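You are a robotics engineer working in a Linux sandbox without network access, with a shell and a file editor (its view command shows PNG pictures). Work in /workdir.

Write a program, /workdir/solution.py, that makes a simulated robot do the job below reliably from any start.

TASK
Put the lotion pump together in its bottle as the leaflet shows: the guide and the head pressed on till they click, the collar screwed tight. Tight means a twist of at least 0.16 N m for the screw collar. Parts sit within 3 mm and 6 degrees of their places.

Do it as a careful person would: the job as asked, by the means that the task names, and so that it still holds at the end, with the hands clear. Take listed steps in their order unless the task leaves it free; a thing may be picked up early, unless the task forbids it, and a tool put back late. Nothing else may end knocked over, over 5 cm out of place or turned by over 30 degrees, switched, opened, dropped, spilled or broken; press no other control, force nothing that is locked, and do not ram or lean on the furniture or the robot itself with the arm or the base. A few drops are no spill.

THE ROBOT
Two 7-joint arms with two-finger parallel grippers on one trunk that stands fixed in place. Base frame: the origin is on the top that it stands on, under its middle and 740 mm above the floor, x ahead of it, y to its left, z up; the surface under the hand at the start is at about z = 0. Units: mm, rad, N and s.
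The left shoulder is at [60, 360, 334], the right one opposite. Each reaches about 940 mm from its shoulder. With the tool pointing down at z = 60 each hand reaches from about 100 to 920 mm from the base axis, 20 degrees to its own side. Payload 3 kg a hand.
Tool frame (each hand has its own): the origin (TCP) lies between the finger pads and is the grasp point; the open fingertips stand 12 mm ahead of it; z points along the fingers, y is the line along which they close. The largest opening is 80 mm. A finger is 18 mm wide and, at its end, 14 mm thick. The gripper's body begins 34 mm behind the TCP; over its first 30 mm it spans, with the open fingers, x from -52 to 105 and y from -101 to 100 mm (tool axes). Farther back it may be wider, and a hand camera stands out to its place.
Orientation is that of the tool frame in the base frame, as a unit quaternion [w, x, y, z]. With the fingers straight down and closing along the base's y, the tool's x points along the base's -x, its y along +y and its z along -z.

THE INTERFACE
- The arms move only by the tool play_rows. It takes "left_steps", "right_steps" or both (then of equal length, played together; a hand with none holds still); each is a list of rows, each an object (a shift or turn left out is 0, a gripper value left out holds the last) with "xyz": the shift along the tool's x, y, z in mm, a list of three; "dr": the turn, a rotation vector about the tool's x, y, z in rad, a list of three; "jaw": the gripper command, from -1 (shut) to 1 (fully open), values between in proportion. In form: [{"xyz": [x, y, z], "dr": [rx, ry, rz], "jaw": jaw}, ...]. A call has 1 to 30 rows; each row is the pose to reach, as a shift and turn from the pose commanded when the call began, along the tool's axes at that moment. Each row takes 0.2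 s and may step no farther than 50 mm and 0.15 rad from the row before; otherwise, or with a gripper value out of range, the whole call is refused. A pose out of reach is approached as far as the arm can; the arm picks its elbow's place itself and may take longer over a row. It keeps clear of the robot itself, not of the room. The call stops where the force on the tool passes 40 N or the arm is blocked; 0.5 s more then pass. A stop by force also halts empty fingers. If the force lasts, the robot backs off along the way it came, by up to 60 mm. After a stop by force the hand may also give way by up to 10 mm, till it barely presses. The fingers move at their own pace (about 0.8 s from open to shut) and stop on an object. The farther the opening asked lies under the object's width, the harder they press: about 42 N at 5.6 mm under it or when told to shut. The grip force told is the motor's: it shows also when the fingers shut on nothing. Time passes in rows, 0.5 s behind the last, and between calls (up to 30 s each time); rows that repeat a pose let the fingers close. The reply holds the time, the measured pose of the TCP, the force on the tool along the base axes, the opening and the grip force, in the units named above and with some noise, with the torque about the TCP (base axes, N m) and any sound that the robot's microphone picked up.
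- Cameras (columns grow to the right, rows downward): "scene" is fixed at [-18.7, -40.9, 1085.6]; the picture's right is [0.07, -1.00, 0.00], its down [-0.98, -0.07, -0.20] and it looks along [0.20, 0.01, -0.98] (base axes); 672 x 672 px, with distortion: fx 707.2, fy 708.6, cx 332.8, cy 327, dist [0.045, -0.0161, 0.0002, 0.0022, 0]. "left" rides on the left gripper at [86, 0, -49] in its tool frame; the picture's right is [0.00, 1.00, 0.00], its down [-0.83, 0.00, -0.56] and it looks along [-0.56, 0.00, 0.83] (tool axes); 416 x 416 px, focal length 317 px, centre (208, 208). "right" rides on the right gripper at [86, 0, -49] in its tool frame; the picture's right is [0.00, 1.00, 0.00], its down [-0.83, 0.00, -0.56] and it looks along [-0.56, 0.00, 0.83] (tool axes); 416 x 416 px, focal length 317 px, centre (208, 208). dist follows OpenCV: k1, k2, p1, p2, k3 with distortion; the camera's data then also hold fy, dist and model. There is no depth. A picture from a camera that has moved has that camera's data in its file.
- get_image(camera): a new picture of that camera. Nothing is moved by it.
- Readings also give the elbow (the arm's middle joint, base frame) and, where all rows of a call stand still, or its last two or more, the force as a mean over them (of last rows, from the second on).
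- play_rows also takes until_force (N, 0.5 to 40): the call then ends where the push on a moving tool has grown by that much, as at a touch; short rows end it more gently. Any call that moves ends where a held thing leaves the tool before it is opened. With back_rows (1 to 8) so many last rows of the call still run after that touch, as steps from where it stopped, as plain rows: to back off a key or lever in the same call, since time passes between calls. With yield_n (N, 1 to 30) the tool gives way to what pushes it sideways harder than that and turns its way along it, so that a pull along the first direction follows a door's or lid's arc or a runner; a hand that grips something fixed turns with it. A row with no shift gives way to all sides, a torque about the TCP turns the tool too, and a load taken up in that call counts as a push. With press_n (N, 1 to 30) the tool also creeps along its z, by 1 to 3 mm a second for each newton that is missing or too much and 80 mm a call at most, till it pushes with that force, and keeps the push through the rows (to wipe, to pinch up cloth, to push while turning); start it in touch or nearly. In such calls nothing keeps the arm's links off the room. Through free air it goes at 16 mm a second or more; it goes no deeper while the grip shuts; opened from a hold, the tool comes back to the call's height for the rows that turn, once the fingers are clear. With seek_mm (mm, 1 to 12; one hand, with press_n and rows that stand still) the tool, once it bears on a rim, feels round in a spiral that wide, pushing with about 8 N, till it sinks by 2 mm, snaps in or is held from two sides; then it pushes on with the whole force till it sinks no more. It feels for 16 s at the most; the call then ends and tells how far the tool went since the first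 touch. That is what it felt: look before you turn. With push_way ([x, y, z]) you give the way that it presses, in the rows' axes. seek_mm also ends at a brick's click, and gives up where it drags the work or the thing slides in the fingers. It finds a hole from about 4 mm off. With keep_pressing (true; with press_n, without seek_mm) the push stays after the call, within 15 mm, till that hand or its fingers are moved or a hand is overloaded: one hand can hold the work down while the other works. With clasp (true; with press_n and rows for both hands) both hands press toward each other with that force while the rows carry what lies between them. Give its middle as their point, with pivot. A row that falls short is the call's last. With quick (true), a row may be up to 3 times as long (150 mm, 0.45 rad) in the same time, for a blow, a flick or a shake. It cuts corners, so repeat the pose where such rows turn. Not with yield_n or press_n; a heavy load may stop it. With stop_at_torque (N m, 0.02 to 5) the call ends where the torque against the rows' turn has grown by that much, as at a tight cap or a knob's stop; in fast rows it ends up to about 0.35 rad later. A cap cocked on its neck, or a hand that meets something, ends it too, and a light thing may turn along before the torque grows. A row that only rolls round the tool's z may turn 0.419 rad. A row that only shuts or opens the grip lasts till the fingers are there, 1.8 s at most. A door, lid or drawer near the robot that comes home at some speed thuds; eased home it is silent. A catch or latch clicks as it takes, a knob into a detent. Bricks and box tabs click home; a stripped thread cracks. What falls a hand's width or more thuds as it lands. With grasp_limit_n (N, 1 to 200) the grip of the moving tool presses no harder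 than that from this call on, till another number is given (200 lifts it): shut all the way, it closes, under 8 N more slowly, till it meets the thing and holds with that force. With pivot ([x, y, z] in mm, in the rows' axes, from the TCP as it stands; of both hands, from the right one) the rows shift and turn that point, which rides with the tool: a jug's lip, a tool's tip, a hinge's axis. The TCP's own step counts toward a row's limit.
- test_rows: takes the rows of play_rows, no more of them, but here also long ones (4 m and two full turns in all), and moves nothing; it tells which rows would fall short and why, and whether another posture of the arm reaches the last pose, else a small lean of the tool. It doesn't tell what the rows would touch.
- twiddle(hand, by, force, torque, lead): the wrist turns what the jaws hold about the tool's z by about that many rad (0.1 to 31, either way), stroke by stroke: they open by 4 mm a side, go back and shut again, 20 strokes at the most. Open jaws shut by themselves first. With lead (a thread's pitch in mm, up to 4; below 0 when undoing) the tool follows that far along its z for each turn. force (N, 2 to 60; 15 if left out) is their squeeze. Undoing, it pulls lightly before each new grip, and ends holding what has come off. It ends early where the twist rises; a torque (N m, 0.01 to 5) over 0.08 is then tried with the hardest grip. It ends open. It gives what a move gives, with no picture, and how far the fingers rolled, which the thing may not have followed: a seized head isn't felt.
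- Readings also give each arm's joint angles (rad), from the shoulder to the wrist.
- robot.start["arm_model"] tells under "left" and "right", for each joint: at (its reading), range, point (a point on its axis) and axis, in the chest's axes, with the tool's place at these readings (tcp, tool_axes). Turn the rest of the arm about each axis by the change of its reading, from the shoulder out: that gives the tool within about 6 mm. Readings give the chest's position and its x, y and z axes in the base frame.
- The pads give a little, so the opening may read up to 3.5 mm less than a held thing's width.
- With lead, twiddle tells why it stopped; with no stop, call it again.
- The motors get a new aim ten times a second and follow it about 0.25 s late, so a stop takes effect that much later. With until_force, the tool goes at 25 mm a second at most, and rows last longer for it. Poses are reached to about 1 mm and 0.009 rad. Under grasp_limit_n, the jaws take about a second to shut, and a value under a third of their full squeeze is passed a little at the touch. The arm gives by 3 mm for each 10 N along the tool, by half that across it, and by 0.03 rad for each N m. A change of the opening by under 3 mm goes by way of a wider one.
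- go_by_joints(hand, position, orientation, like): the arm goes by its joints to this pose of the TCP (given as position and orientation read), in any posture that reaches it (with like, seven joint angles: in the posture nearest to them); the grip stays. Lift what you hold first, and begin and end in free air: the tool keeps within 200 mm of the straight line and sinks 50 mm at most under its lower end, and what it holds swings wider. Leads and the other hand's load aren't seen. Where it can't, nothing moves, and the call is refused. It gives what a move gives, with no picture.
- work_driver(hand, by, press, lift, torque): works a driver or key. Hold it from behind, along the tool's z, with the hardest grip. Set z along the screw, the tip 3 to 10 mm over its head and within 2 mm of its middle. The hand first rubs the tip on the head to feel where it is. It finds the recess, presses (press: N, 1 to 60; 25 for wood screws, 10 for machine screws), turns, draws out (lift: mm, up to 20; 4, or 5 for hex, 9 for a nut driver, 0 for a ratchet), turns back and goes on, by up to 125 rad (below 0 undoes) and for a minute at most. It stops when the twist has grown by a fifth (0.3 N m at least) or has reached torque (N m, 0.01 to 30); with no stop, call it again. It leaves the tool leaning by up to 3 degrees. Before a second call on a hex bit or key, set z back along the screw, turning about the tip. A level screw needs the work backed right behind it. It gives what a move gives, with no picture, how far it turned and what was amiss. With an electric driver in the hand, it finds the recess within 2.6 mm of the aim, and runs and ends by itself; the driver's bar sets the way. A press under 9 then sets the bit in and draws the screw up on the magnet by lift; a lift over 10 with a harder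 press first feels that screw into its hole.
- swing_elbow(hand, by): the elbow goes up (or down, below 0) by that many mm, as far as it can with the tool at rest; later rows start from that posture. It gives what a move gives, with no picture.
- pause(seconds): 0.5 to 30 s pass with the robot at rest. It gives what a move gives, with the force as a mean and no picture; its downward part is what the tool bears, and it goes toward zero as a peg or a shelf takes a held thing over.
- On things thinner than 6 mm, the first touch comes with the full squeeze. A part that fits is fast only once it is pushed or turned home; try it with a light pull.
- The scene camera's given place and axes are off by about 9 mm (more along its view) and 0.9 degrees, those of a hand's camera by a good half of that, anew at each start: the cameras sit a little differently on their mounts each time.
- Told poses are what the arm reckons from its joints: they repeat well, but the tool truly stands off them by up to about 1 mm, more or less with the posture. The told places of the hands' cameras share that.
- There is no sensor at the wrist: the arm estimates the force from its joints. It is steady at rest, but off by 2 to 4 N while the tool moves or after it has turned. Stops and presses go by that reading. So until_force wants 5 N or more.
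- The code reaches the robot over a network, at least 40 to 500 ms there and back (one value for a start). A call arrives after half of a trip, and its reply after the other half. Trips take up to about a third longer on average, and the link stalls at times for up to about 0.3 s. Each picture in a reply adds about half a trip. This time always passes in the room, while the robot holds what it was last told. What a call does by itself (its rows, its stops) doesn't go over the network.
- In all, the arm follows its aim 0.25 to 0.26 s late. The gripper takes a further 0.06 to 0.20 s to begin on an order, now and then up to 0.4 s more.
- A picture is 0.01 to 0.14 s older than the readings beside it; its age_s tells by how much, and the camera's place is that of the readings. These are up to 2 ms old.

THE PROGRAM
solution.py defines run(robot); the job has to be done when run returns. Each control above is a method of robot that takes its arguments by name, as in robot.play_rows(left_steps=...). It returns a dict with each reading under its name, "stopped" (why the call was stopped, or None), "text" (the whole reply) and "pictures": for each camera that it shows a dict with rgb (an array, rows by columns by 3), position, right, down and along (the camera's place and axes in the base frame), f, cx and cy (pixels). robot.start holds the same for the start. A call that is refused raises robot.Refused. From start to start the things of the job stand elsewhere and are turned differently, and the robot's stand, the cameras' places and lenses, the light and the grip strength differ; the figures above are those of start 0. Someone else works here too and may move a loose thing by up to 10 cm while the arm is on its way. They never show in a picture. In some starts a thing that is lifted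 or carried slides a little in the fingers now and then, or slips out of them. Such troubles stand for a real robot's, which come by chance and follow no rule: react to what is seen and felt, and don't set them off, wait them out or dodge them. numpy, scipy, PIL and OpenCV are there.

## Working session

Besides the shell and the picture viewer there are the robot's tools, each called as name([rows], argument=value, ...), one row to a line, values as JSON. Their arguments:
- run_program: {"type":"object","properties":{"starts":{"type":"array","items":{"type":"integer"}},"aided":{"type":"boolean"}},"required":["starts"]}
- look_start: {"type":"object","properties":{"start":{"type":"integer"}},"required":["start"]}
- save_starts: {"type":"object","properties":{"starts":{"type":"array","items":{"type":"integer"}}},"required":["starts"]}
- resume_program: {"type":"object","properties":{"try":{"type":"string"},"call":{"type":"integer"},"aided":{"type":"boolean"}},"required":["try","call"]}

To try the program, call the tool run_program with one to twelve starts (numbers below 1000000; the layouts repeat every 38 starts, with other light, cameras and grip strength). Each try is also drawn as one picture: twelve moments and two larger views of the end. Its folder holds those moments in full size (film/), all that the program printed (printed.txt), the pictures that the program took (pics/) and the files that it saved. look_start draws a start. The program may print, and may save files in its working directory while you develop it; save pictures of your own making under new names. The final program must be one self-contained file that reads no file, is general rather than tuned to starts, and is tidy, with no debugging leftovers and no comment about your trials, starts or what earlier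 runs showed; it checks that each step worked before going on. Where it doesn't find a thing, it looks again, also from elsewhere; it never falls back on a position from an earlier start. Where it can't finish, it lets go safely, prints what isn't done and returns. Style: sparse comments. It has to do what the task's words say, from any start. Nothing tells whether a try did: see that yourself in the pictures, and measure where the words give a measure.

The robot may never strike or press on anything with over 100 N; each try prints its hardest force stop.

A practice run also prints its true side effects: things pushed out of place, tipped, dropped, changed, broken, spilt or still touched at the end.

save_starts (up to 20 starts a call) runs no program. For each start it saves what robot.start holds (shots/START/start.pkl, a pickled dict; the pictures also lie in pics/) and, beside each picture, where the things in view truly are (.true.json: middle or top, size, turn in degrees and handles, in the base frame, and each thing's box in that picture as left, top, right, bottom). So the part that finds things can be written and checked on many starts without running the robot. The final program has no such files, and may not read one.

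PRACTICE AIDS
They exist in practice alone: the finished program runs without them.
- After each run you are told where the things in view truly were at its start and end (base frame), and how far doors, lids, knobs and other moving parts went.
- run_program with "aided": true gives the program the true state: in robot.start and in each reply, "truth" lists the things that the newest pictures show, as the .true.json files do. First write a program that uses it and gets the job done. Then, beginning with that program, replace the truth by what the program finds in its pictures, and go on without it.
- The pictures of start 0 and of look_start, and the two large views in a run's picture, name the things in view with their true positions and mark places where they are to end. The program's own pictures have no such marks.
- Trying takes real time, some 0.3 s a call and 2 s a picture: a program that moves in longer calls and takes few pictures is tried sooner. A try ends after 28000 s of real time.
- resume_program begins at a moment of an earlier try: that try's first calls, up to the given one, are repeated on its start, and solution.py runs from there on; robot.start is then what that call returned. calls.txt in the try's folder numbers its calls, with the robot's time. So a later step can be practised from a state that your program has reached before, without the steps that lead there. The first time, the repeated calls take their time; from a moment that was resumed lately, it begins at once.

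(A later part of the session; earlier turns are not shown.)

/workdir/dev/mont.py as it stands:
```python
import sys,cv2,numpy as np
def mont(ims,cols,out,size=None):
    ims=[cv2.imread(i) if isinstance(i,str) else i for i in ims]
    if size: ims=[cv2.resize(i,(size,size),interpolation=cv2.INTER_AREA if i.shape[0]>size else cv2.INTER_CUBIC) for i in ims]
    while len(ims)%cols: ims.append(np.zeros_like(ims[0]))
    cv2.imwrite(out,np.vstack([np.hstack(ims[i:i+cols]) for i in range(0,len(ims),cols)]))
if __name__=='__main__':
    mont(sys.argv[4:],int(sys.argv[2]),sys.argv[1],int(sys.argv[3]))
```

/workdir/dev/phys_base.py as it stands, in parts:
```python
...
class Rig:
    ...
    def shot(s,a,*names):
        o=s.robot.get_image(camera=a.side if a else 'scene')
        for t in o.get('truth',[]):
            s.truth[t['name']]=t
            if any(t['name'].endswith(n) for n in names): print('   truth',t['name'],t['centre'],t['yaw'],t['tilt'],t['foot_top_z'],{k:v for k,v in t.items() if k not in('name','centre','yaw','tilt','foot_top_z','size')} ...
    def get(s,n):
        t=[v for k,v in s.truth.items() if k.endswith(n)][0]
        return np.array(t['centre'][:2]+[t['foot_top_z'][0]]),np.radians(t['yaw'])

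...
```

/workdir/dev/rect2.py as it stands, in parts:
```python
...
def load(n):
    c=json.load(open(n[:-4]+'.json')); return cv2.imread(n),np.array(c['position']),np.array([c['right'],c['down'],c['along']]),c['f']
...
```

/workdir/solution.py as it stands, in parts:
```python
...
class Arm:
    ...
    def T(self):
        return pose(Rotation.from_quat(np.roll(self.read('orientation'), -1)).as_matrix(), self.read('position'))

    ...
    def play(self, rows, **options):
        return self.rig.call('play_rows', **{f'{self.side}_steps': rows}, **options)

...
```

resume_program(try="019_start0", call=370, aided=true)

```text
start 0: the program ran to its end; ended at 510 s after 44 calls; force stops 0; side effects: pump head is still touched; picture: runs/024_start0/film.png
truly, at the start (base frame, mm): bottle holder middle [309.0, -31.0, 19.0], turned -40.0 degrees; oblong lotion bottle middle [301.0, 110.0, 76.0], turned -169.0 degrees; pump barrel middle [182.0, 214.0, 52.0], turned 93.0 degrees; dip tube middle [311.0, 345.0, 38.0], turned 99.0 degrees; steel valve ball middle [136.0, 48.0, 6.0], turned 30.0 degrees; pump spring middle [207.0, -281.0, 29.0], turned 167.0 degrees; pump plunger middle [151.0, -223.0, 31.0], turned -21.0 degrees; stem guide middle [388.0, -299.0, 18.0], turned 179.0 degrees; screw collar middle [528.0, 164.0, 11.0], turned -147.0 degrees; pump head middle [312.0, -235.0, 21.0], turned -34.0 degrees; lotion pump leaflet middle [552.0, -275.0, 133.0], turned -85.0 degrees; small pump parts board middle [295.0, -220.0, 11.0], turned -90.0 degrees
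truly, at the end (base frame, mm): bottle holder middle [308.0, -31.0, 19.0], turned -115.0 degrees; oblong lotion bottle middle [308.0, -31.0, 77.0], turned 65.0 degrees; pump barrel middle [307.0, -31.0, 117.0], turned -27.0 degrees; dip tube middle [307.0, -31.0, 56.0], turned 33.0 degrees; pump plunger middle [307.0, -31.0, 171.0], turned 56.0 degrees; stem guide middle [307.0, -31.0, 162.0], turned 103.0 degrees; screw collar middle [308.0, -31.0, 139.0], turned -108.0 degrees; pump head middle [322.0, -46.0, 201.0], turned -45.0 degrees; small pump parts board middle [295.0, -220.0, 11.0], turned -90.0 degrees; large pump parts board middle [291.0, 193.0, 20.0], turned -88.0 degrees; lotion pump leaflet middle [552.0, -275.0, 133.0], turned -85.0 degrees
 201.0] -45.0 0 [189.0, 213.0] {}
  play_ {'press_n': 6} 485.4 [307.0, -30.6, 209.9] F [0.6, 0.2, 5.8] M [0.05, 0.04, -0.06] o 30.6 42.2   []
   truth pump head [322.0, -46.0, 201.0] -45.0 0 [189.0, 213.0] {}
  play_ {'press_n': 10} 487.5 [307.4, -30.4, 209.2] F [0.1, 0.1, 9.6] M [0.02, 0.0, -0.03] o 30.6 41.4   []
   truth pump head [323.0, -47.0, 200.0] -45.0 0 [188.0, 212.0] {}
  play_ {'press_n': 14} 489.5 [307.2, -30.6, 204.5] F [-0.1, 1.0, 10.2] M [0.03, 0.0, 0.01] o 30.6 41.9  heard: snap ['heard']
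   truth pump head [323.0, -47.0, 195.0] -45.0 0 [183.0, 208.0] {}
  play_ {'press_n': 18} 491.5 [307.9, -31.3, 204.1] F [-1.6, 0.8, 16.1] M [0.11, -0.06, -0.07] o 30.6 41.7   []
   truth pump head [323.0, -47.0, 195.0] -45.0 0 [183.0, 207.0] {}
  play_ {'press_n': 24} 493.5 [308.5, -31.8, 203.8] F [-3.0, 1.2, 22.7] M [0.16, -0.08, -0.09] o 30.6 41.8   []
   truth pump head [324.0, -48.0, 195.0] -45.0 0 [182.0, 207.0] {}
  play_ {'press_n': 30} 495.5 [308.6, -32.6, 203.3] F [-1.2, 1.3, 28.0] M [0.18, -0.01, -0.07] o 30.6 42.1  heard: pop ['heard']
   truth pump head [324.0, -49.0, 194.0] -45.0 0 [182.0, 206.0] {}
  play_ {} 497.1 [308.4, -32.4, 203.4] F [-0.4, 0.4, 23.8] M [0.15, -0.03, -0.08] o 30.6 41.7   []
  play_ {} 498.4 [308.1, -32.2, 203.4] F [-0.1, 0.4, 21.7] M [0.13, -0.02, -0.09] o 30.6 42.1   []
  play_ {} 499.7 [308.5, -32.1, 203.5] F [-1.2, 0.0, 17.7] M [0.14, -0.04, -0.1] o 30.6 42.0   []
  play_ {} 501.0 [307.8, -31.6, 203.9] F [-0.7, -0.1, 13.4] M [0.12, -0.04, -0.09] o 30.6 41.8   []
  play_ {} 502.3 [307.5, -31.2, 204.0] F [-0.5, -0.5, 8.9] M [0.1, -0.06, -0.11] o 30.6 41.8   []
  play_ {} 503.6 [307.2, -31.2, 204.3] F [-0.2, -0.4, 5.0] M [0.17, -0.05, -0.07] o 30.6 42.3   []
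  play_ {} 504.9 [307.5, -30.5, 204.3] F [-0.5, -0.6, 1.0] M [0.14, -0.07, -0.09] o 30.6 41.6   []
  play_ {} 506.2 [306.9, -30.1, 205.3] F [-0.8, -0.3, -1.7] M [0.19, -0.09, -0.1] o 30.6 41.8   []
  play_ {} 507.5 [306.9, -30.1, 207.4] F [-0.6, -0.6, -1.9] M [0.2, -0.06, -0.05] o 30.6 42.0   []
  play_ {} 508.8 [307.0, -30.0, 209.1] F [-0.1, -0.5, -1.8] M [0.21, 0.02, -0.06] o 30.6 42.4   []
  play_ {} 510.1 [306.9, -29.8, 210.9] F [-0.5, -0.6, -1.8] M [0.22, -0.01, -0.09] o 30.6 42.5   []
   truth oblong lotion bottle [308.0, -31.0, 77.0] 65.0 0 [10.0, 144.0] {}
   truth pump plunger [307.0, -31.0, 171.0] 56.0 0 [140.0, 202.0] {}
   truth stem guide [307.0, -31.0, 162.0] 103.0 0 [153.0, 171.0] {}
   truth pump head [322.0, -46.0, 201.0] -45.0 1 [189.0, 214.0] {}
```

```bash
cd /workdir && head -16 runs/024_start0/printed.txt | cut -c1-200
```

```text
   truth pump plunger [307.0, -30.0, 165.0] 56.0 0 [134.0, 196.0] {}
head 0
  play_ {'grasp_limit_n': 200} 474.9 [294.2, -223.4, 30.3] F [-1.2, -2.9, 0.1] M [0.21, -0.46, 0.07] o 30.6 41.6   []
   truth pump head [313.0, -236.0, 82.0] -34.0 0 [70.0, 94.0] {}
  play_ {} 480.6 [308.1, -29.5, 223.1] F [-0.9, -2.0, 0.5] M [0.08, -0.17, -0.03] o 30.6 42.4   []
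   truth pump plunger [307.0, -30.0, 165.0] 56.0 0 [134.0, 196.0] {}
   truth pump head [323.0, -45.0, 214.0] -45.0 0 [202.0, 226.0] {}
  play_ {'until_force': 6} 483.5 [306.9, -30.2, 210.4] F [0.5, -0.6, -0.5] M [0.02, 0.0, -0.08] o 30.6 41.8 stopped in row 10 (left hand): the force on the tool changed by as much as was asked; the   
   truth pump plunger [307.0, -31.0, 165.0] 55.0 1 [134.0, 196.0] {}
   truth pump head [322.0, -46.0, 201.0] -45.0 0 [189.0, 213.0] {}
  play_ {'press_n': 6} 485.4 [307.0, -30.6, 209.9] F [0.6, 0.2, 5.8] M [0.05, 0.04, -0.06] o 30.6 42.2   []
   truth pump head [322.0, -46.0, 201.0] -45.0 0 [189.0, 213.0] {}
  play_ {'press_n': 10} 487.5 [307.4, -30.4, 209.2] F [0.1, 0.1, 9.6] M [0.02, 0.0, -0.03] o 30.6 41.4   []
   truth pump head [323.0, -47.0, 200.0] -45.0 0 [188.0, 212.0] {}
  play_ {'press_n': 14} 489.5 [307.2, -30.6, 204.5] F [-0.1, 1.0, 10.2] M [0.03, 0.0, 0.01] o 30.6 41.9  heard: snap ['heard']
   truth pump head [323.0, -47.0, 195.0] -45.0 0 [183.0, 208.0] {}
```

```bash
cd /workdir && tail -26 runs/024_start0/calls.txt | tr '\n' ';'; cat > dev/phys3.py <<'E'

def run(robot):
    rig=Rig(robot); L,R=rig.arms['left'],rig.arms['right']
    a=L if L.T[2,3]<R.T[2,3] else R; rig.loud=a.side
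    for k in range(8): a.play([{'xyz':[0,0,-1.5]}]*3)
    rig.shot(a,'head','plunger','guide','bottle','barrel','collar')
E
cat src/*.py dev/model.py dev/phys_base.py dev/phys3.py > solution.py
```

```text
389 483.5 s play_rows;390 483.6 s get_image;391 485.4 s play_rows;392 485.7 s get_image;393 487.5 s play_rows;394 487.7 s get_image;395 489.5 s play_rows;396 489.7 s get_image;397 491.5 s play_rows;398 491.7 s get_image;399 493.5 s play_rows;400 493.7 s get_image;401 495.5 s play_rows;402 495.7 s get_image;403 497.1 s play_rows;404 498.4 s play_rows;405 499.7 s play_rows;406 501.0 s play_rows;407 502.3 s play_rows;408 503.6 s play_rows;409 504.9 s play_rows;410 506.2 s play_rows;411 507.5 s play_rows;412 508.8 s play_rows;413 510.1 s play_rows;414 510.3 s get_image;
```

resume_program(try="024_start0", call=414, aided=true)

```text
start 0: the program ran to its end; ended at 521 s after 9 calls; force stops 0; side effects: pump head is still touched; picture: runs/025_start0/film.png
truly, at the start (base frame, mm): bottle holder middle [309.0, -31.0, 19.0], turned -40.0 degrees; oblong lotion bottle middle [301.0, 110.0, 76.0], turned -169.0 degrees; pump barrel middle [182.0, 214.0, 52.0], turned 93.0 degrees; dip tube middle [311.0, 345.0, 38.0], turned 99.0 degrees; steel valve ball middle [136.0, 48.0, 6.0], turned 30.0 degrees; pump spring middle [207.0, -281.0, 29.0], turned 167.0 degrees; pump plunger middle [151.0, -223.0, 31.0], turned -21.0 degrees; stem guide middle [388.0, -299.0, 18.0], turned 179.0 degrees; screw collar middle [528.0, 164.0, 11.0], turned -147.0 degrees; pump head middle [312.0, -235.0, 21.0], turned -34.0 degrees; lotion pump leaflet middle [552.0, -275.0, 133.0], turned -85.0 degrees; small pump parts board middle [295.0, -220.0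, 11.0], turned -90.0 degrees
truly, at the end (base frame, mm): bottle holder middle [308.0, -31.0, 19.0], turned -115.0 degrees; oblong lotion bottle middle [308.0, -31.0, 77.0], turned 65.0 degrees; pump barrel middle [307.0, -31.0, 117.0], turned -27.0 degrees; dip tube middle [307.0, -31.0, 56.0], turned 33.0 degrees; pump plunger middle [307.0, -31.0, 183.0], turned 56.0 degrees; stem guide middle [307.0, -31.0, 173.0], turned 103.0 degrees; screw collar middle [308.0, -31.0, 139.0], turned -108.0 degrees; pump head middle [322.0, -45.0, 213.0], turned -45.0 degrees; small pump parts board middle [295.0, -220.0, 11.0], turned -90.0 degrees; large pump parts board middle [291.0, 193.0, 20.0], turned -88.0 degrees; lotion pump leaflet middle [552.0, -275.0, 133.0], turned -85.0 degrees
  play_ {} 511.7 [307.1, -29.9, 212.8] F [-0.1, -0.1, -2.0] M [0.1, 0.05, -0.09] o 30.6 41.6   []
  play_ {} 513.0 [306.9, -29.9, 214.0] F [-0.5, -0.1, -1.7] M [0.11, -0.01, -0.09] o 30.6 42.0   []
  play_ {} 514.4 [306.8, -29.7, 215.4] F [-0.5, -0.2, -1.6] M [0.03, 0.0, -0.12] o 30.6 41.7   []
  play_ {} 515.7 [306.9, -29.7, 217.4] F [-0.6, -0.4, -1.3] M [0.1, 0.0, -0.18] o 30.6 42.2   []
  play_ {} 517.0 [307.0, -29.7, 218.4] F [-1.1, -0.2, -1.4] M [0.08, -0.12, -0.23] o 30.6 41.8   []
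  play_ {} 518.3 [306.7, -29.7, 220.3] F [-0.3, -0.7, -0.9] M [0.15, -0.03, -0.2] o 30.6 42.0   []
  play_ {} 519.6 [306.7, -29.7, 221.5] F [-0.1, -0.5, -1.2] M [0.13, 0.0, -0.22] o 30.6 42.1   []
  play_ {} 520.9 [306.8, -29.6, 223.1] F [-0.1, -0.8, -1.5] M [0.15, -0.07, -0.23] o 30.6 41.9   []
   truth oblong lotion bottle [308.0, -31.0, 77.0] 65.0 0 [10.0, 144.0] {}
   truth pump barrel [307.0, -31.0, 117.0] -27.0 0 [74.0, 160.0] {}
   truth pump plunger [307.0, -31.0, 183.0] 56.0 0 [152.0, 215.0] {}
   truth stem guide [307.0, -31.0, 173.0] 103.0 0 [164.0, 183.0] {}
   truth screw collar [308.0, -31.0, 139.0] -108.0 0 [128.0, 150.0] {}
   truth pump head [322.0, -45.0, 213.0] -45.0 1 [201.0, 226.0] {}
```

```bash
cd /workdir && cat > dev/phys3.py <<'E'

def run(robot):
    rig=Rig(robot); L,R=rig.arms['left'],rig.arms['right']
    a=L if L.T[2,3]<R.T[2,3] else R; rig.loud=a.side
    for k in range(7): a.play([{'xyz':[0,0,-4]}]*3)
    rig.shot(a,'head','plunger','guide','bottle','barrel','collar')
    for k in range(6): a.play([{'xyz':[0,0,4]}]*3)
    for d in ([1,0,0],[0,1,0]):
        for k in range(3): a.play([{'xyz':d}]*3)
        a.play([{'xyz':[-3*v for v in d]}]*3)
E
cat src/*.py dev/model.py dev/phys_base.py dev/phys3.py > solution.py
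```

```text
(no output)
```

resume_program(try="024_start0", call=394, aided=true)

```text
start 0: the program ran to its end; ended at 516 s after 22 calls; force stops 0; side effects: pump head is still touched; picture: runs/026_start0/film.png
truly, at the start (base frame, mm): bottle holder middle [309.0, -31.0, 19.0], turned -40.0 degrees; oblong lotion bottle middle [301.0, 110.0, 76.0], turned -169.0 degrees; pump barrel middle [182.0, 214.0, 52.0], turned 93.0 degrees; dip tube middle [311.0, 345.0, 38.0], turned 99.0 degrees; steel valve ball middle [136.0, 48.0, 6.0], turned 30.0 degrees; pump spring middle [207.0, -281.0, 29.0], turned 167.0 degrees; pump plunger middle [151.0, -223.0, 31.0], turned -21.0 degrees; stem guide middle [388.0, -299.0, 18.0], turned 179.0 degrees; screw collar middle [528.0, 164.0, 11.0], turned -147.0 degrees; pump head middle [312.0, -235.0, 21.0], turned -34.0 degrees; lotion pump leaflet middle [552.0, -275.0, 133.0], turned -85.0 degrees; small pump parts board middle [295.0, -220.0, 11.0], turned -90.0 degrees
truly, at the end (base frame, mm): bottle holder middle [308.0, -31.0, 19.0], turned -115.0 degrees; oblong lotion bottle middle [308.0, -30.0, 77.0], turned 65.0 degrees; pump barrel middle [308.0, -30.0, 117.0], turned -28.0 degrees; dip tube middle [308.0, -30.0, 56.0], turned 32.0 degrees; pump plunger middle [308.0, -30.0, 165.0], turned 55.0 degrees; stem guide middle [308.0, -30.0, 161.0], turned 102.0 degrees; screw collar middle [308.0, -30.0, 139.0], turned -108.0 degrees; pump head middle [322.0, -45.0, 200.0], turned -45.0 degrees; small pump parts board middle [295.0, -220.0, 11.0], turned -90.0 degrees; large pump parts board middle [291.0, 193.0, 20.0], turned -88.0 degrees; lotion pump leaflet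 middle [552.0, -275.0, 133.0], turned -85.0 degrees
  play_ {} 489.1 [307.3, -30.1, 209.4] F [-0.1, -0.8, 1.6] M [-0.09, -0.05, -0.08] o 30.6 41.6   []
  play_ {} 490.4 [306.8, -29.8, 212.4] F [-0.8, -0.7, -1.5] M [-0.01, -0.16, -0.21] o 30.6 42.6   []
  play_ {} 491.8 [306.7, -29.9, 216.1] F [-1.1, -0.5, -2.1] M [-0.01, -0.2, -0.24] o 30.6 42.3   []
  play_ {} 493.1 [306.7, -30.1, 219.8] F [-1.2, -1.0, -2.5] M [0.1, -0.18, -0.29] o 30.6 42.0   []
  play_ {} 494.4 [306.7, -29.8, 224.1] F [-1.0, -1.9, -2.8] M [0.18, -0.19, -0.24] o 30.6 42.1   []
  play_ {} 495.7 [306.7, -29.8, 228.4] F [-0.6, -1.7, -3.2] M [0.22, -0.2, -0.1] o 30.6 42.2   []
  play_ {} 497.0 [306.6, -29.8, 232.2] F [0.1, -1.4, -2.8] M [0.15, -0.14, -0.18] o 30.6 42.3   []
   truth oblong lotion bottle [307.0, -30.0, 93.0] 65.0 0 [26.0, 161.0] {}
   truth pump barrel [307.0, -30.0, 134.0] -28.0 0 [90.0, 177.0] {}
   truth pump plunger [307.0, -31.0, 188.0] 55.0 0 [157.0, 219.0] {}
   truth stem guide [308.0, -31.0, 178.0] 102.0 0 [169.0, 187.0] {}
   truth screw collar [308.0, -30.0, 156.0] -108.0 0 [144.0, 167.0] {}
   truth pump head [322.0, -46.0, 223.0] -45.0 0 [211.0, 235.0] {}
  play_ {} 498.6 [306.7, -29.9, 228.1] F [0.4, -1.0, -1.4] M [0.13, -0.14, -0.02] o 30.6 42.2   []
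  play_ {} 499.9 [306.8, -29.9, 224.5] F [-0.2, -1.0, -1.7] M [0.17, -0.17, 0.03] o 30.6 42.3   []
  play_ {} 501.3 [307.0, -30.0, 220.3] F [-0.9, -0.2, -1.8] M [0.12, -0.26, 0.04] o 30.6 42.1   []
  play_ {} 502.7 [307.0, -30.0, 216.6] F [-1.1, 0.0, -1.5] M [0.06, -0.19, 0.05] o 30.6 41.8   []
  play_ {} 504.0 [306.9, -30.0, 212.0] F [-0.9, -0.8, -0.8] M [0.16, -0.2, 0.12] o 30.6 42.1   []
  play_ {} 505.3 [306.8, -30.1, 209.5] F [-1.1, -0.6, 2.2] M [0.17, -0.14, 0.12] o 30.6 42.1   []
  play_ {} 506.6 [306.2, -29.4, 209.5] F [0.2, -1.3, 1.8] M [0.16, -0.16, 0.11] o 30.6 42.0   []
  play_ {} 507.9 [305.3, -29.1, 209.6] F [0.5, -1.1, 1.5] M [0.13, -0.16, 0.09] o 30.6 41.4   []
  play_ {} 509.2 [305.1, -28.3, 209.5] F [0.3, -1.5, 1.4] M [0.1, -0.14, 0.07] o 30.6 42.2   []
  play_ {} 510.5 [306.6, -29.7, 209.5] F [-0.6, -0.7, 2.0] M [0.12, -0.03, 0.09] o 30.6 42.1   []
  play_ {} 511.9 [307.4, -29.8, 209.4] F [-0.8, -0.8, 2.1] M [0.05, -0.01, 0.09] o 30.6 41.9   []
  play_ {} 513.2 [308.1, -28.9, 209.5] F [-1.1, -1.5, 2.2] M [0.05, -0.09, 0.09] o 30.6 41.9   []
  play_ {} 514.5 [308.7, -28.2, 209.4] F [-1.4, -1.9, 2.3] M [0.01, -0.12, 0.04] o 30.6 42.5   []
  play_ {} 515.8 [306.9, -29.5, 209.1] F [0.0, -0.7, 2.6] M [0.15, -0.11, 0.04] o 30.6 42.0   []
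```

```bash
cd /workdir && head -8 runs/026_start0/printed.txt | cut -c1-200
```

```text
  play_ {} 489.1 [307.3, -30.1, 209.4] F [-0.1, -0.8, 1.6] M [-0.09, -0.05, -0.08] o 30.6 41.6   []
  play_ {} 490.4 [306.8, -29.8, 212.4] F [-0.8, -0.7, -1.5] M [-0.01, -0.16, -0.21] o 30.6 42.6   []
  play_ {} 491.8 [306.7, -29.9, 216.1] F [-1.1, -0.5, -2.1] M [-0.01, -0.2, -0.24] o 30.6 42.3   []
  play_ {} 493.1 [306.7, -30.1, 219.8] F [-1.2, -1.0, -2.5] M [0.1, -0.18, -0.29] o 30.6 42.0   []
  play_ {} 494.4 [306.7, -29.8, 224.1] F [-1.0, -1.9, -2.8] M [0.18, -0.19, -0.24] o 30.6 42.1   []
  play_ {} 495.7 [306.7, -29.8, 228.4] F [-0.6, -1.7, -3.2] M [0.22, -0.2, -0.1] o 30.6 42.2   []
  play_ {} 497.0 [306.6, -29.8, 232.2] F [0.1, -1.4, -2.8] M [0.15, -0.14, -0.18] o 30.6 42.3   []
   truth oblong lotion bottle [307.0, -30.0, 93.0] 65.0 0 [26.0, 161.0] {}
```

```bash
cd /workdir && cat > dev/phys3.py <<'E'

def run(robot):
    rig=Rig(robot); L,R=rig.arms['left'],rig.arms['right']
    a=L if L.T[2,3]<R.T[2,3] else R
    def step(d):
        r=a.play([{'xyz':(a.T[:3,:3].T@d).tolist()}]*3); print(r[a.side+'_position'],r[a.side+'_ft_force'],r[a.side+'_torque'],r.get('heard','')); return r.get('heard')
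    step([0,0,5]); p=a.T[:2,3]
    for k in range(9):
        if step([*(p-a.T[:2,3])*1.0,-2]): return
    step([*(p-a.T[:2,3]),17]); step([*(p-a.T[:2,3]),0])
    for k in range(14):
        if step([0.7,-0.7,0]): return
E
cat src/*.py dev/model.py dev/phys_base.py dev/phys3.py > solution.py
```

```text
(no output)
```

resume_program(try="024_start0", call=396, aided=true)

```text
start 0: the program ran to its end; ended at 524 s after 26 calls; force stops 0; side effects: pump head is still touched; picture: runs/027_start0/film.png
truly, at the start (base frame, mm): bottle holder middle [309.0, -31.0, 19.0], turned -40.0 degrees; oblong lotion bottle middle [301.0, 110.0, 76.0], turned -169.0 degrees; pump barrel middle [182.0, 214.0, 52.0], turned 93.0 degrees; dip tube middle [311.0, 345.0, 38.0], turned 99.0 degrees; steel valve ball middle [136.0, 48.0, 6.0], turned 30.0 degrees; pump spring middle [207.0, -281.0, 29.0], turned 167.0 degrees; pump plunger middle [151.0, -223.0, 31.0], turned -21.0 degrees; stem guide middle [388.0, -299.0, 18.0], turned 179.0 degrees; screw collar middle [528.0, 164.0, 11.0], turned -147.0 degrees; pump head middle [312.0, -235.0, 21.0], turned -34.0 degrees; lotion pump leaflet middle [552.0, -275.0, 133.0], turned -85.0 degrees; small pump parts board middle [295.0, -220.0, 11.0], turned -90.0 degrees
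truly, at the end (base frame, mm): bottle holder middle [308.0, -31.0, 19.0], turned -115.0 degrees; oblong lotion bottle middle [311.0, -33.0, 79.0], turned 65.0 degrees; pump barrel middle [313.0, -36.0, 119.0], turned -27.0 degrees; dip tube middle [310.0, -33.0, 58.0], turned 33.0 degrees; pump plunger middle [317.0, -38.0, 166.0], turned 56.0 degrees; stem guide middle [316.0, -38.0, 163.0], turned 103.0 degrees; screw collar middle [314.0, -36.0, 141.0], turned -108.0 degrees; pump head middle [333.0, -55.0, 196.0], turned -45.0 degrees; small pump parts board middle [295.0, -220.0, 11.0], turned -90.0 degrees; large pump parts board middle [291.0, 193.0, 20.0], turned -88.0 degrees; lotion pump leaflet middle [552.0, -275.0, 133.0], turned -85.0 degrees
[307.4, -29.7, 204.7] [-0.4, -1.2, -0.2] [0.1, -0.11, -0.08] 
[307.2, -30.1, 204.5] [-0.8, -0.4, 4.0] [0.12, -0.09, -0.1] 
[307.5, -29.9, 204.4] [-1.1, -0.8, 7.9] [0.07, -0.1, -0.13] 
[307.3, -30.2, 204.3] [-0.5, -0.5, 11.9] [0.1, -0.09, -0.11] 
[307.5, -30.2, 204.1] [-0.4, -0.7, 15.9] [0.09, -0.05, -0.13] 
[307.6, -30.2, 204.0] [-0.4, -0.5, 17.9] [0.09, -0.04, -0.12] 
[307.9, -30.0, 203.9] [-1.0, -0.5, 22.1] [0.1, -0.04, -0.16] 
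[307.9, -30.3, 203.7] [-1.1, -0.1, 26.4] [0.18, -0.09, -0.19] 
[307.8, -30.1, 203.6] [-0.9, -0.5, 30.0] [0.15, -0.06, -0.16] 
[307.9, -30.3, 203.4] [-1.5, 0.1, 34.2] [0.14, -0.02, -0.18] 
[305.1, -26.5, 204.3] [0.1, -1.8, 1.6] [0.23, -0.13, -0.17] 
[307.3, -28.8, 204.3] [-0.7, 0.0, 2.7] [0.14, 0.03, -0.15] 
[307.3, -29.8, 204.1] [-0.5, 0.6, 2.7] [0.16, -0.03, -0.14] 
[308.4, -30.7, 204.6] [-0.8, 0.6, 2.9] [0.08, -0.01, -0.07] 
[309.4, -31.4, 204.6] [-0.7, 0.4, 2.4] [0.05, 0.04, -0.04] 
[310.3, -32.4, 204.7] [-0.6, 0.7, 1.7] [0.0, 0.0, -0.04] 
[310.3, -32.4, 204.7] [-0.5, 0.8, 1.6] [-0.04, 0.02, -0.03] 
[311.3, -33.4, 204.8] [-0.5, 1.0, 2.4] [0.02, 0.02, -0.02] 
[312.3, -34.1, 204.9] [-0.6, 1.3, 3.1] [0.02, 0.05, -0.05] 
[312.8, -34.9, 205.0] [-0.2, 2.1, 5.2] [0.09, 0.02, -0.03] 
[313.5, -35.5, 205.1] [-0.7, 1.9, 5.8] [0.11, 0.05, -0.06] 
[313.7, -35.9, 205.1] [-0.3, 2.5, 5.9] [0.15, 0.04, -0.07] 
[315.0, -36.6, 205.2] [-0.2, 2.8, 5.9] [0.16, 0.08, -0.07] 
[316.0, -37.5, 205.5] [0.1, 2.4, 5.8] [0.14, 0.07, -0.11] 
[316.3, -38.0, 205.6] [0.2, 2.5, 5.5] [0.13, 0.07, -0.13] 
[317.4, -38.6, 205.7] [-0.2, 2.5, 5.5] [0.15, 0.15, -0.13]
```

```bash
cd /workdir && python3 - <<'E'
import pickle,sys,cv2,numpy as np
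sys.path.insert(0,'dev')
from mont import mont
ims=[]
for s,names in((2,['stem guide','oblong lotion bottle','pump spring']),(6,['stem guide','oblong lotion bottle','steel valve ball']),(14,['dip tube','pump plunger','stem guide']),(36,['pump barrel','pump spring','pump head']),(13,['pump head','oblong lotion bottle']),(30,['screw collar','stem guide'])):
    v,t=pickle.load(open(f'data/{s}.pkl','rb'))
    for n in names:
        ims+=[x['pic']['rgb'][...,::-1] for x in v if x['tag']==n][:1]
mont(ims,4,'view/a.jpg',416)
v,t=pickle.load(open(f'data/6.pkl','rb'))
mont([x['pic']['rgb'][...,::-1] for x in v if x['tag'] in('survey','fingers')],4,'view/b.jpg',416)
E
```

```text
(no output)
```

View /workdir/view/a.jpg

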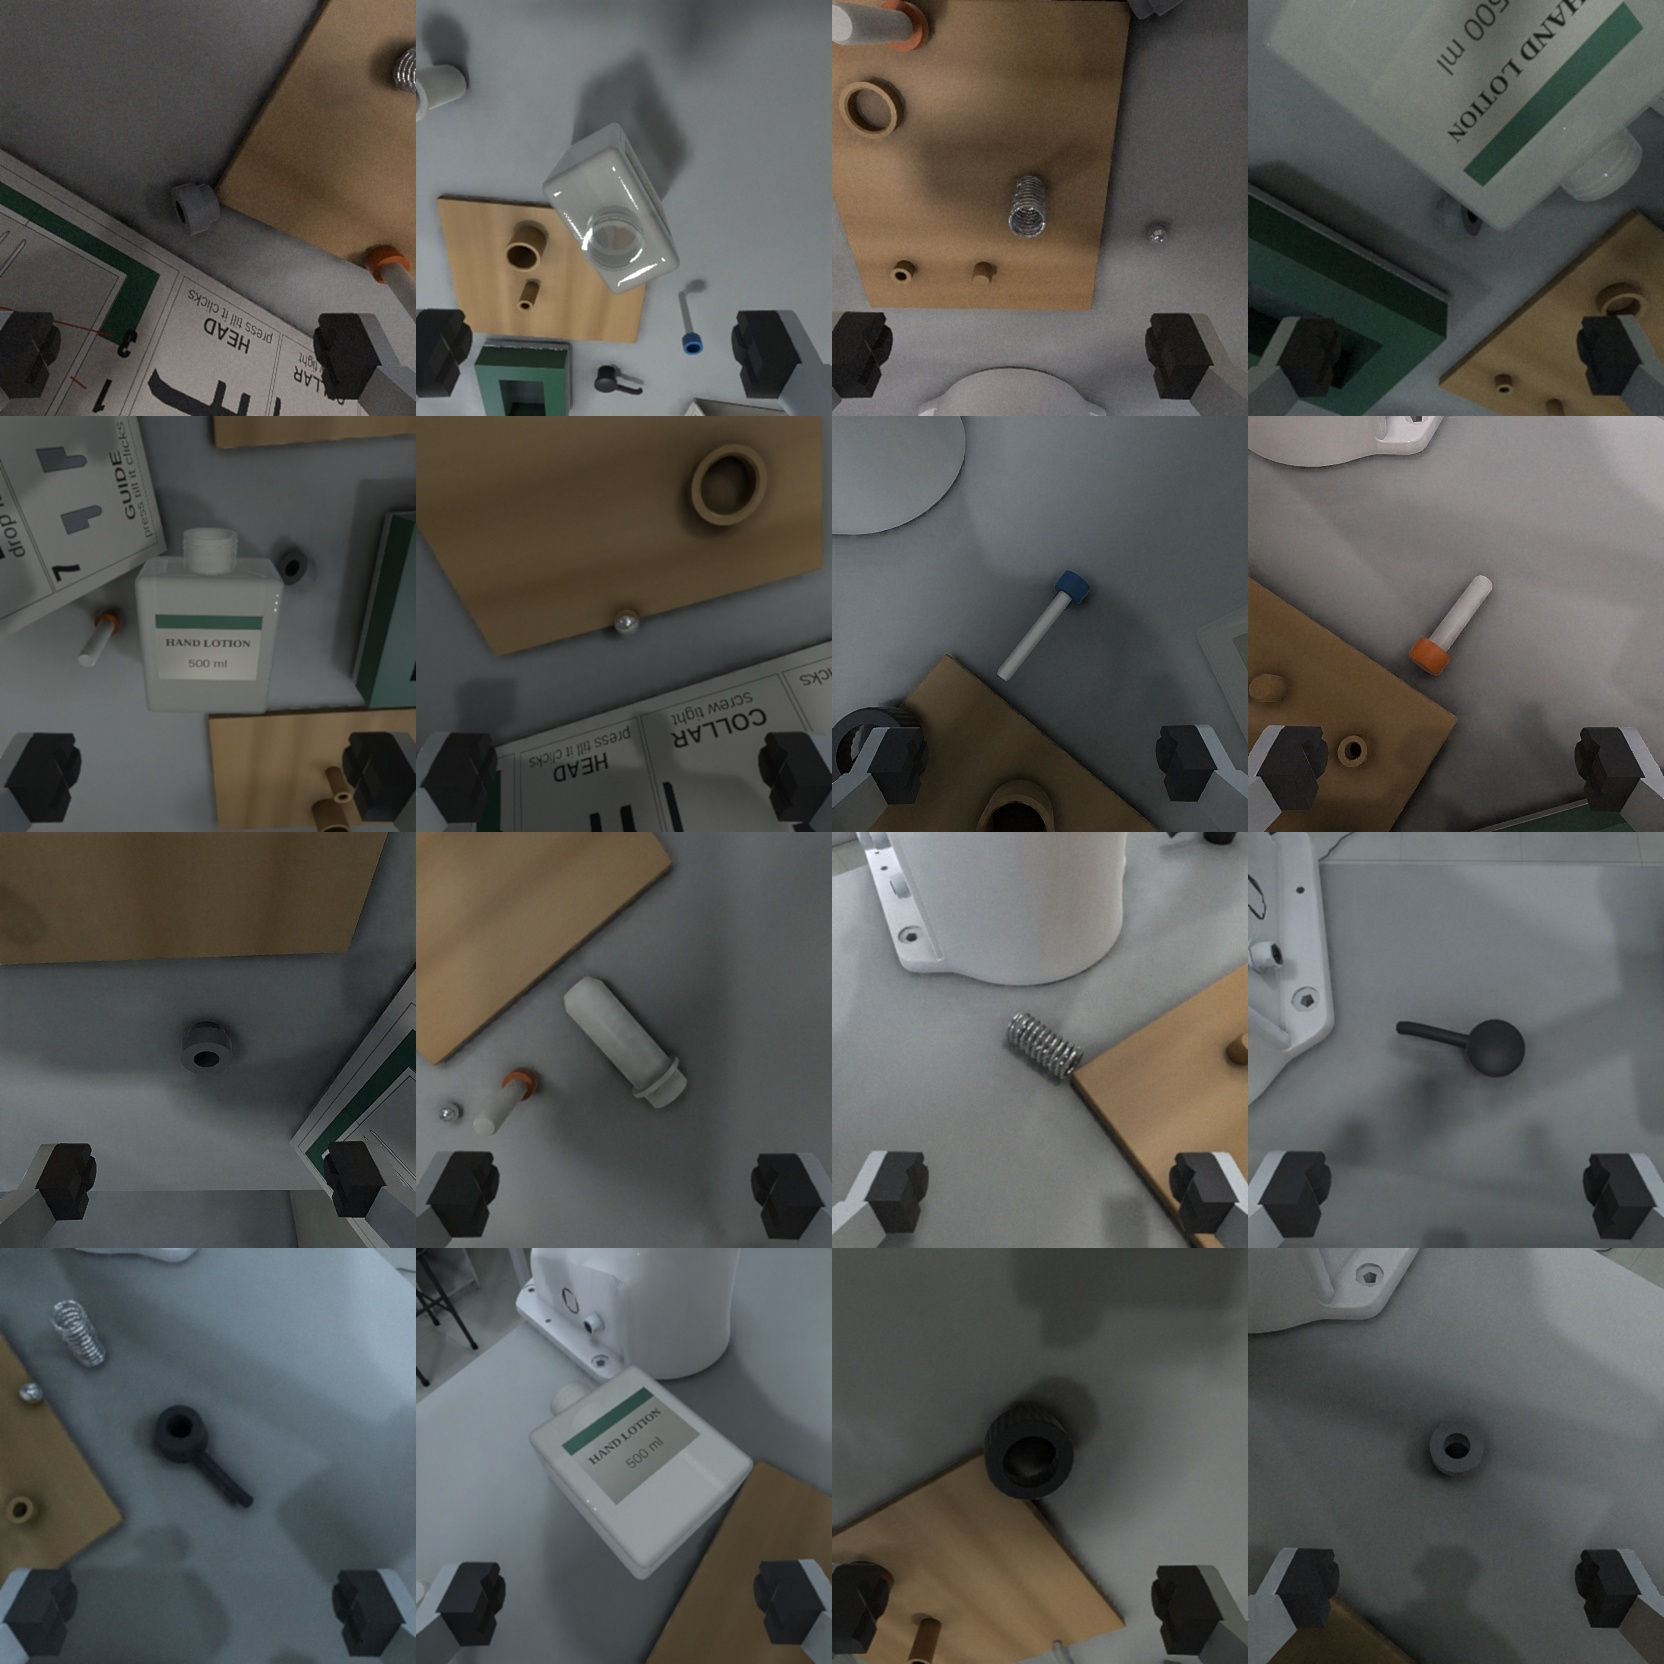

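View /workdir/view/b.jpg

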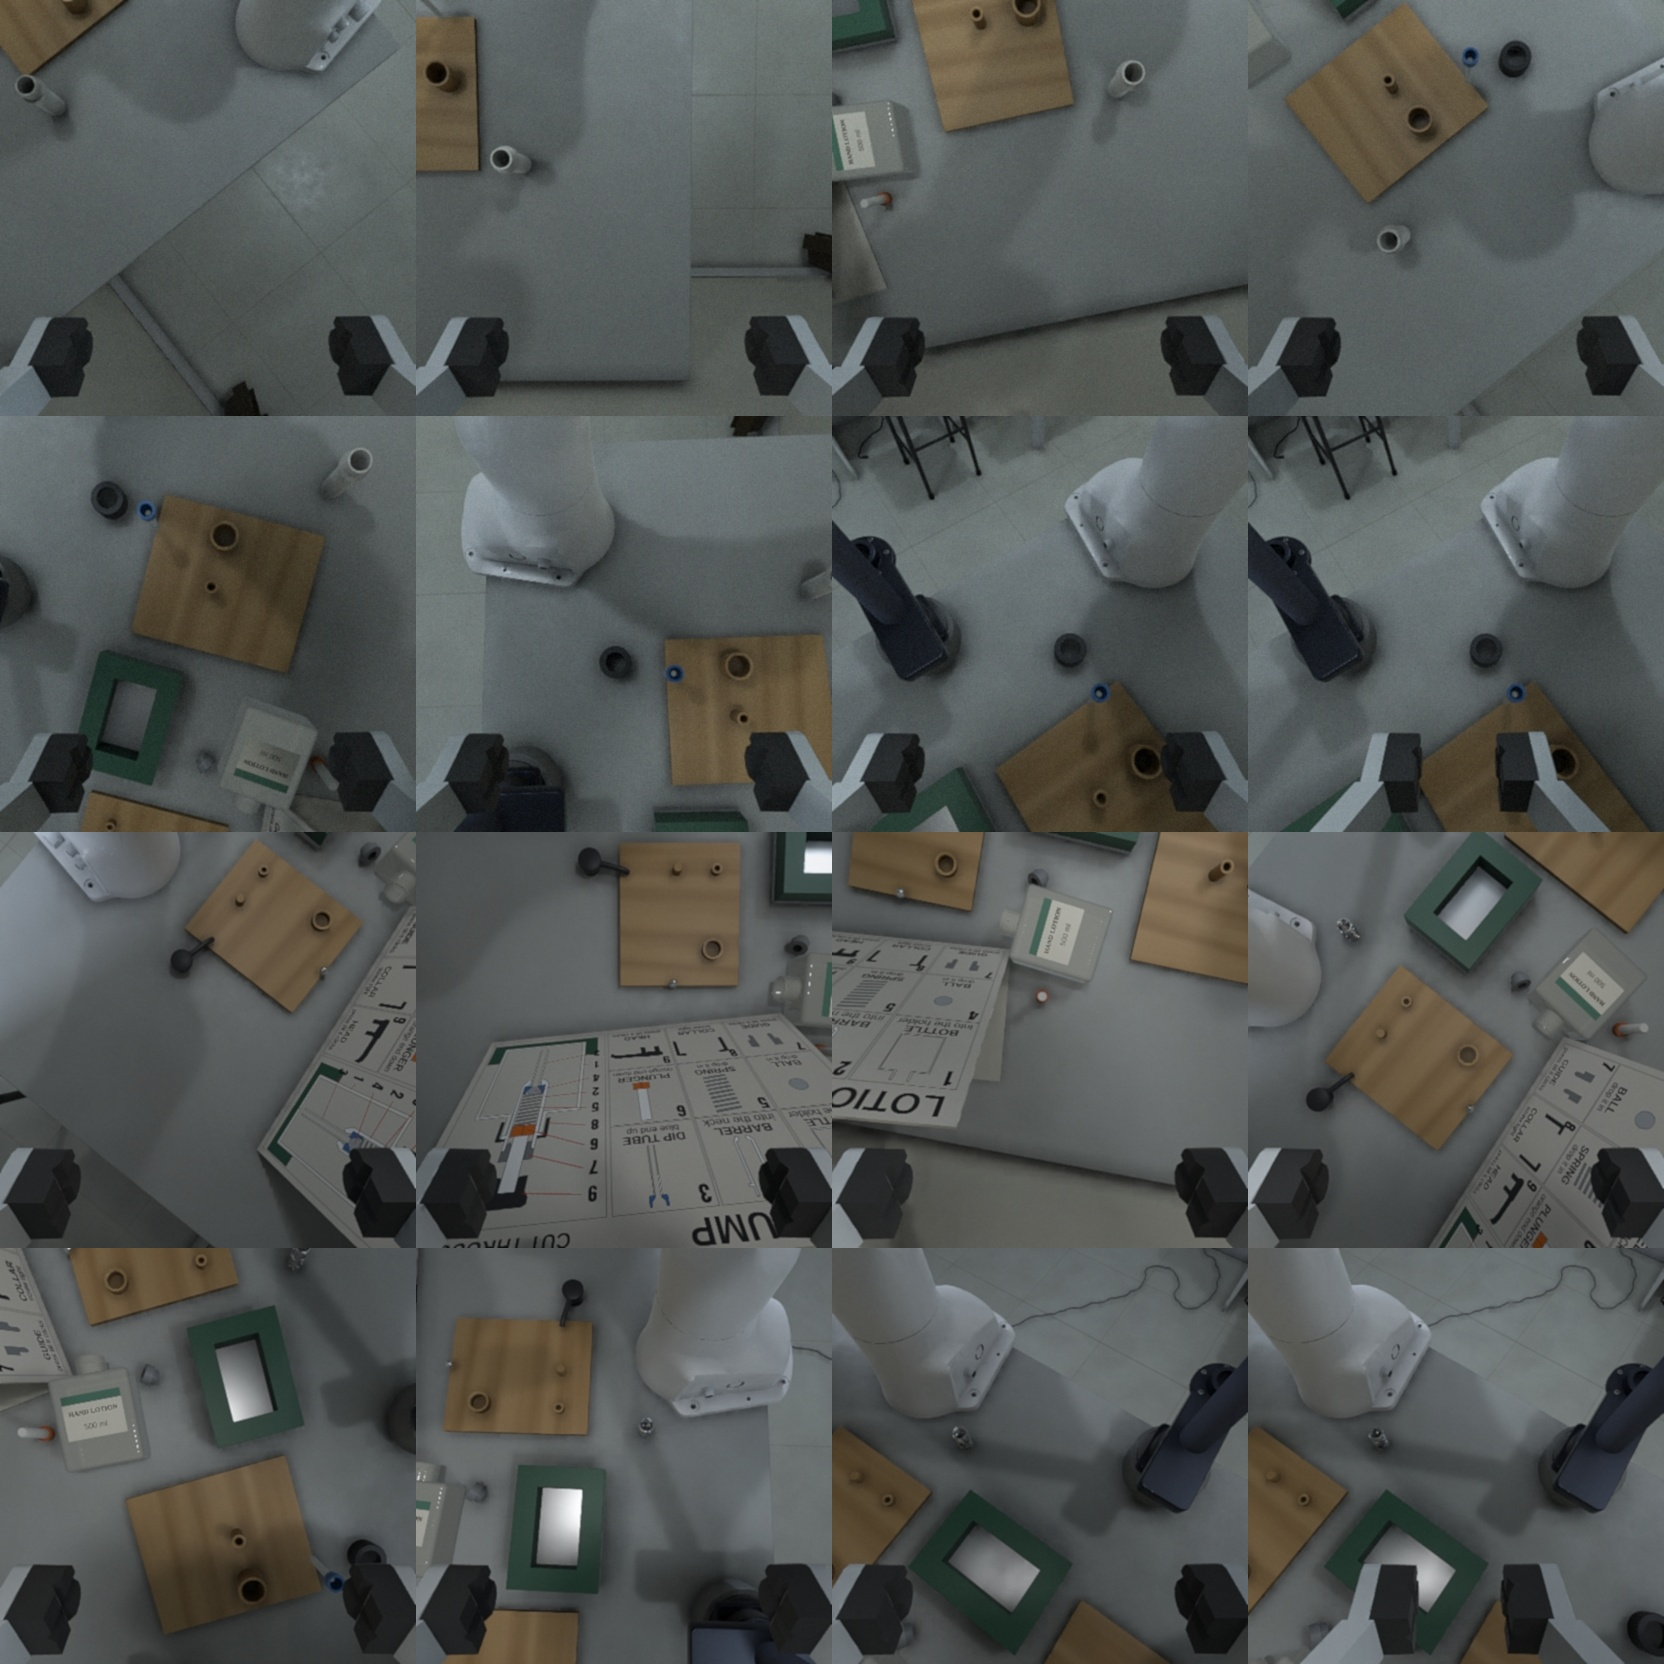

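```bash
cd /workdir && python3 - <<'E'
import pickle,sys,cv2,numpy as np
sys.path.insert(0,'dev')
ims=[]
for s in (100,103,14):
    v,t=pickle.load(open(f'data/{s}.pkl','rb'))
    print([(i,x['side'][0],x['opening']) for i,x in enumerate(v) if x['opening']<79])
    for x in [x for x in v if 20<x['opening']<30][:2]:
        im=x['pic']['rgb'][290:416,110:310,::-1].astype(np.float32)
        im=cv2.resize((255*(im/160).clip(0,1)**0.6).astype(np.uint8),None,fx=4,fy=4,interpolation=cv2.INTER_CUBIC)
        ims.append(im)
cv2.imwrite('view/a.jpg',np.vstack([np.hstack(ims[i:i+2]) for i in range(0,len(ims)-1,2)]))
E
```

```text
[(24, 'r', 49.9), (25, 'r', 25.1), (26, 'r', 0.0), (43, 'l', 49.9), (44, 'l', 25.1), (45, 'l', 0.0)]
[(25, 'r', 50.0), (26, 'r', 25.0), (27, 'r', 0.0), (47, 'l', 50.0), (48, 'l', 25.0), (49, 'l', 0.0)]
[(7, 'l', 25.1), (15, 'r', 24.9)]
```

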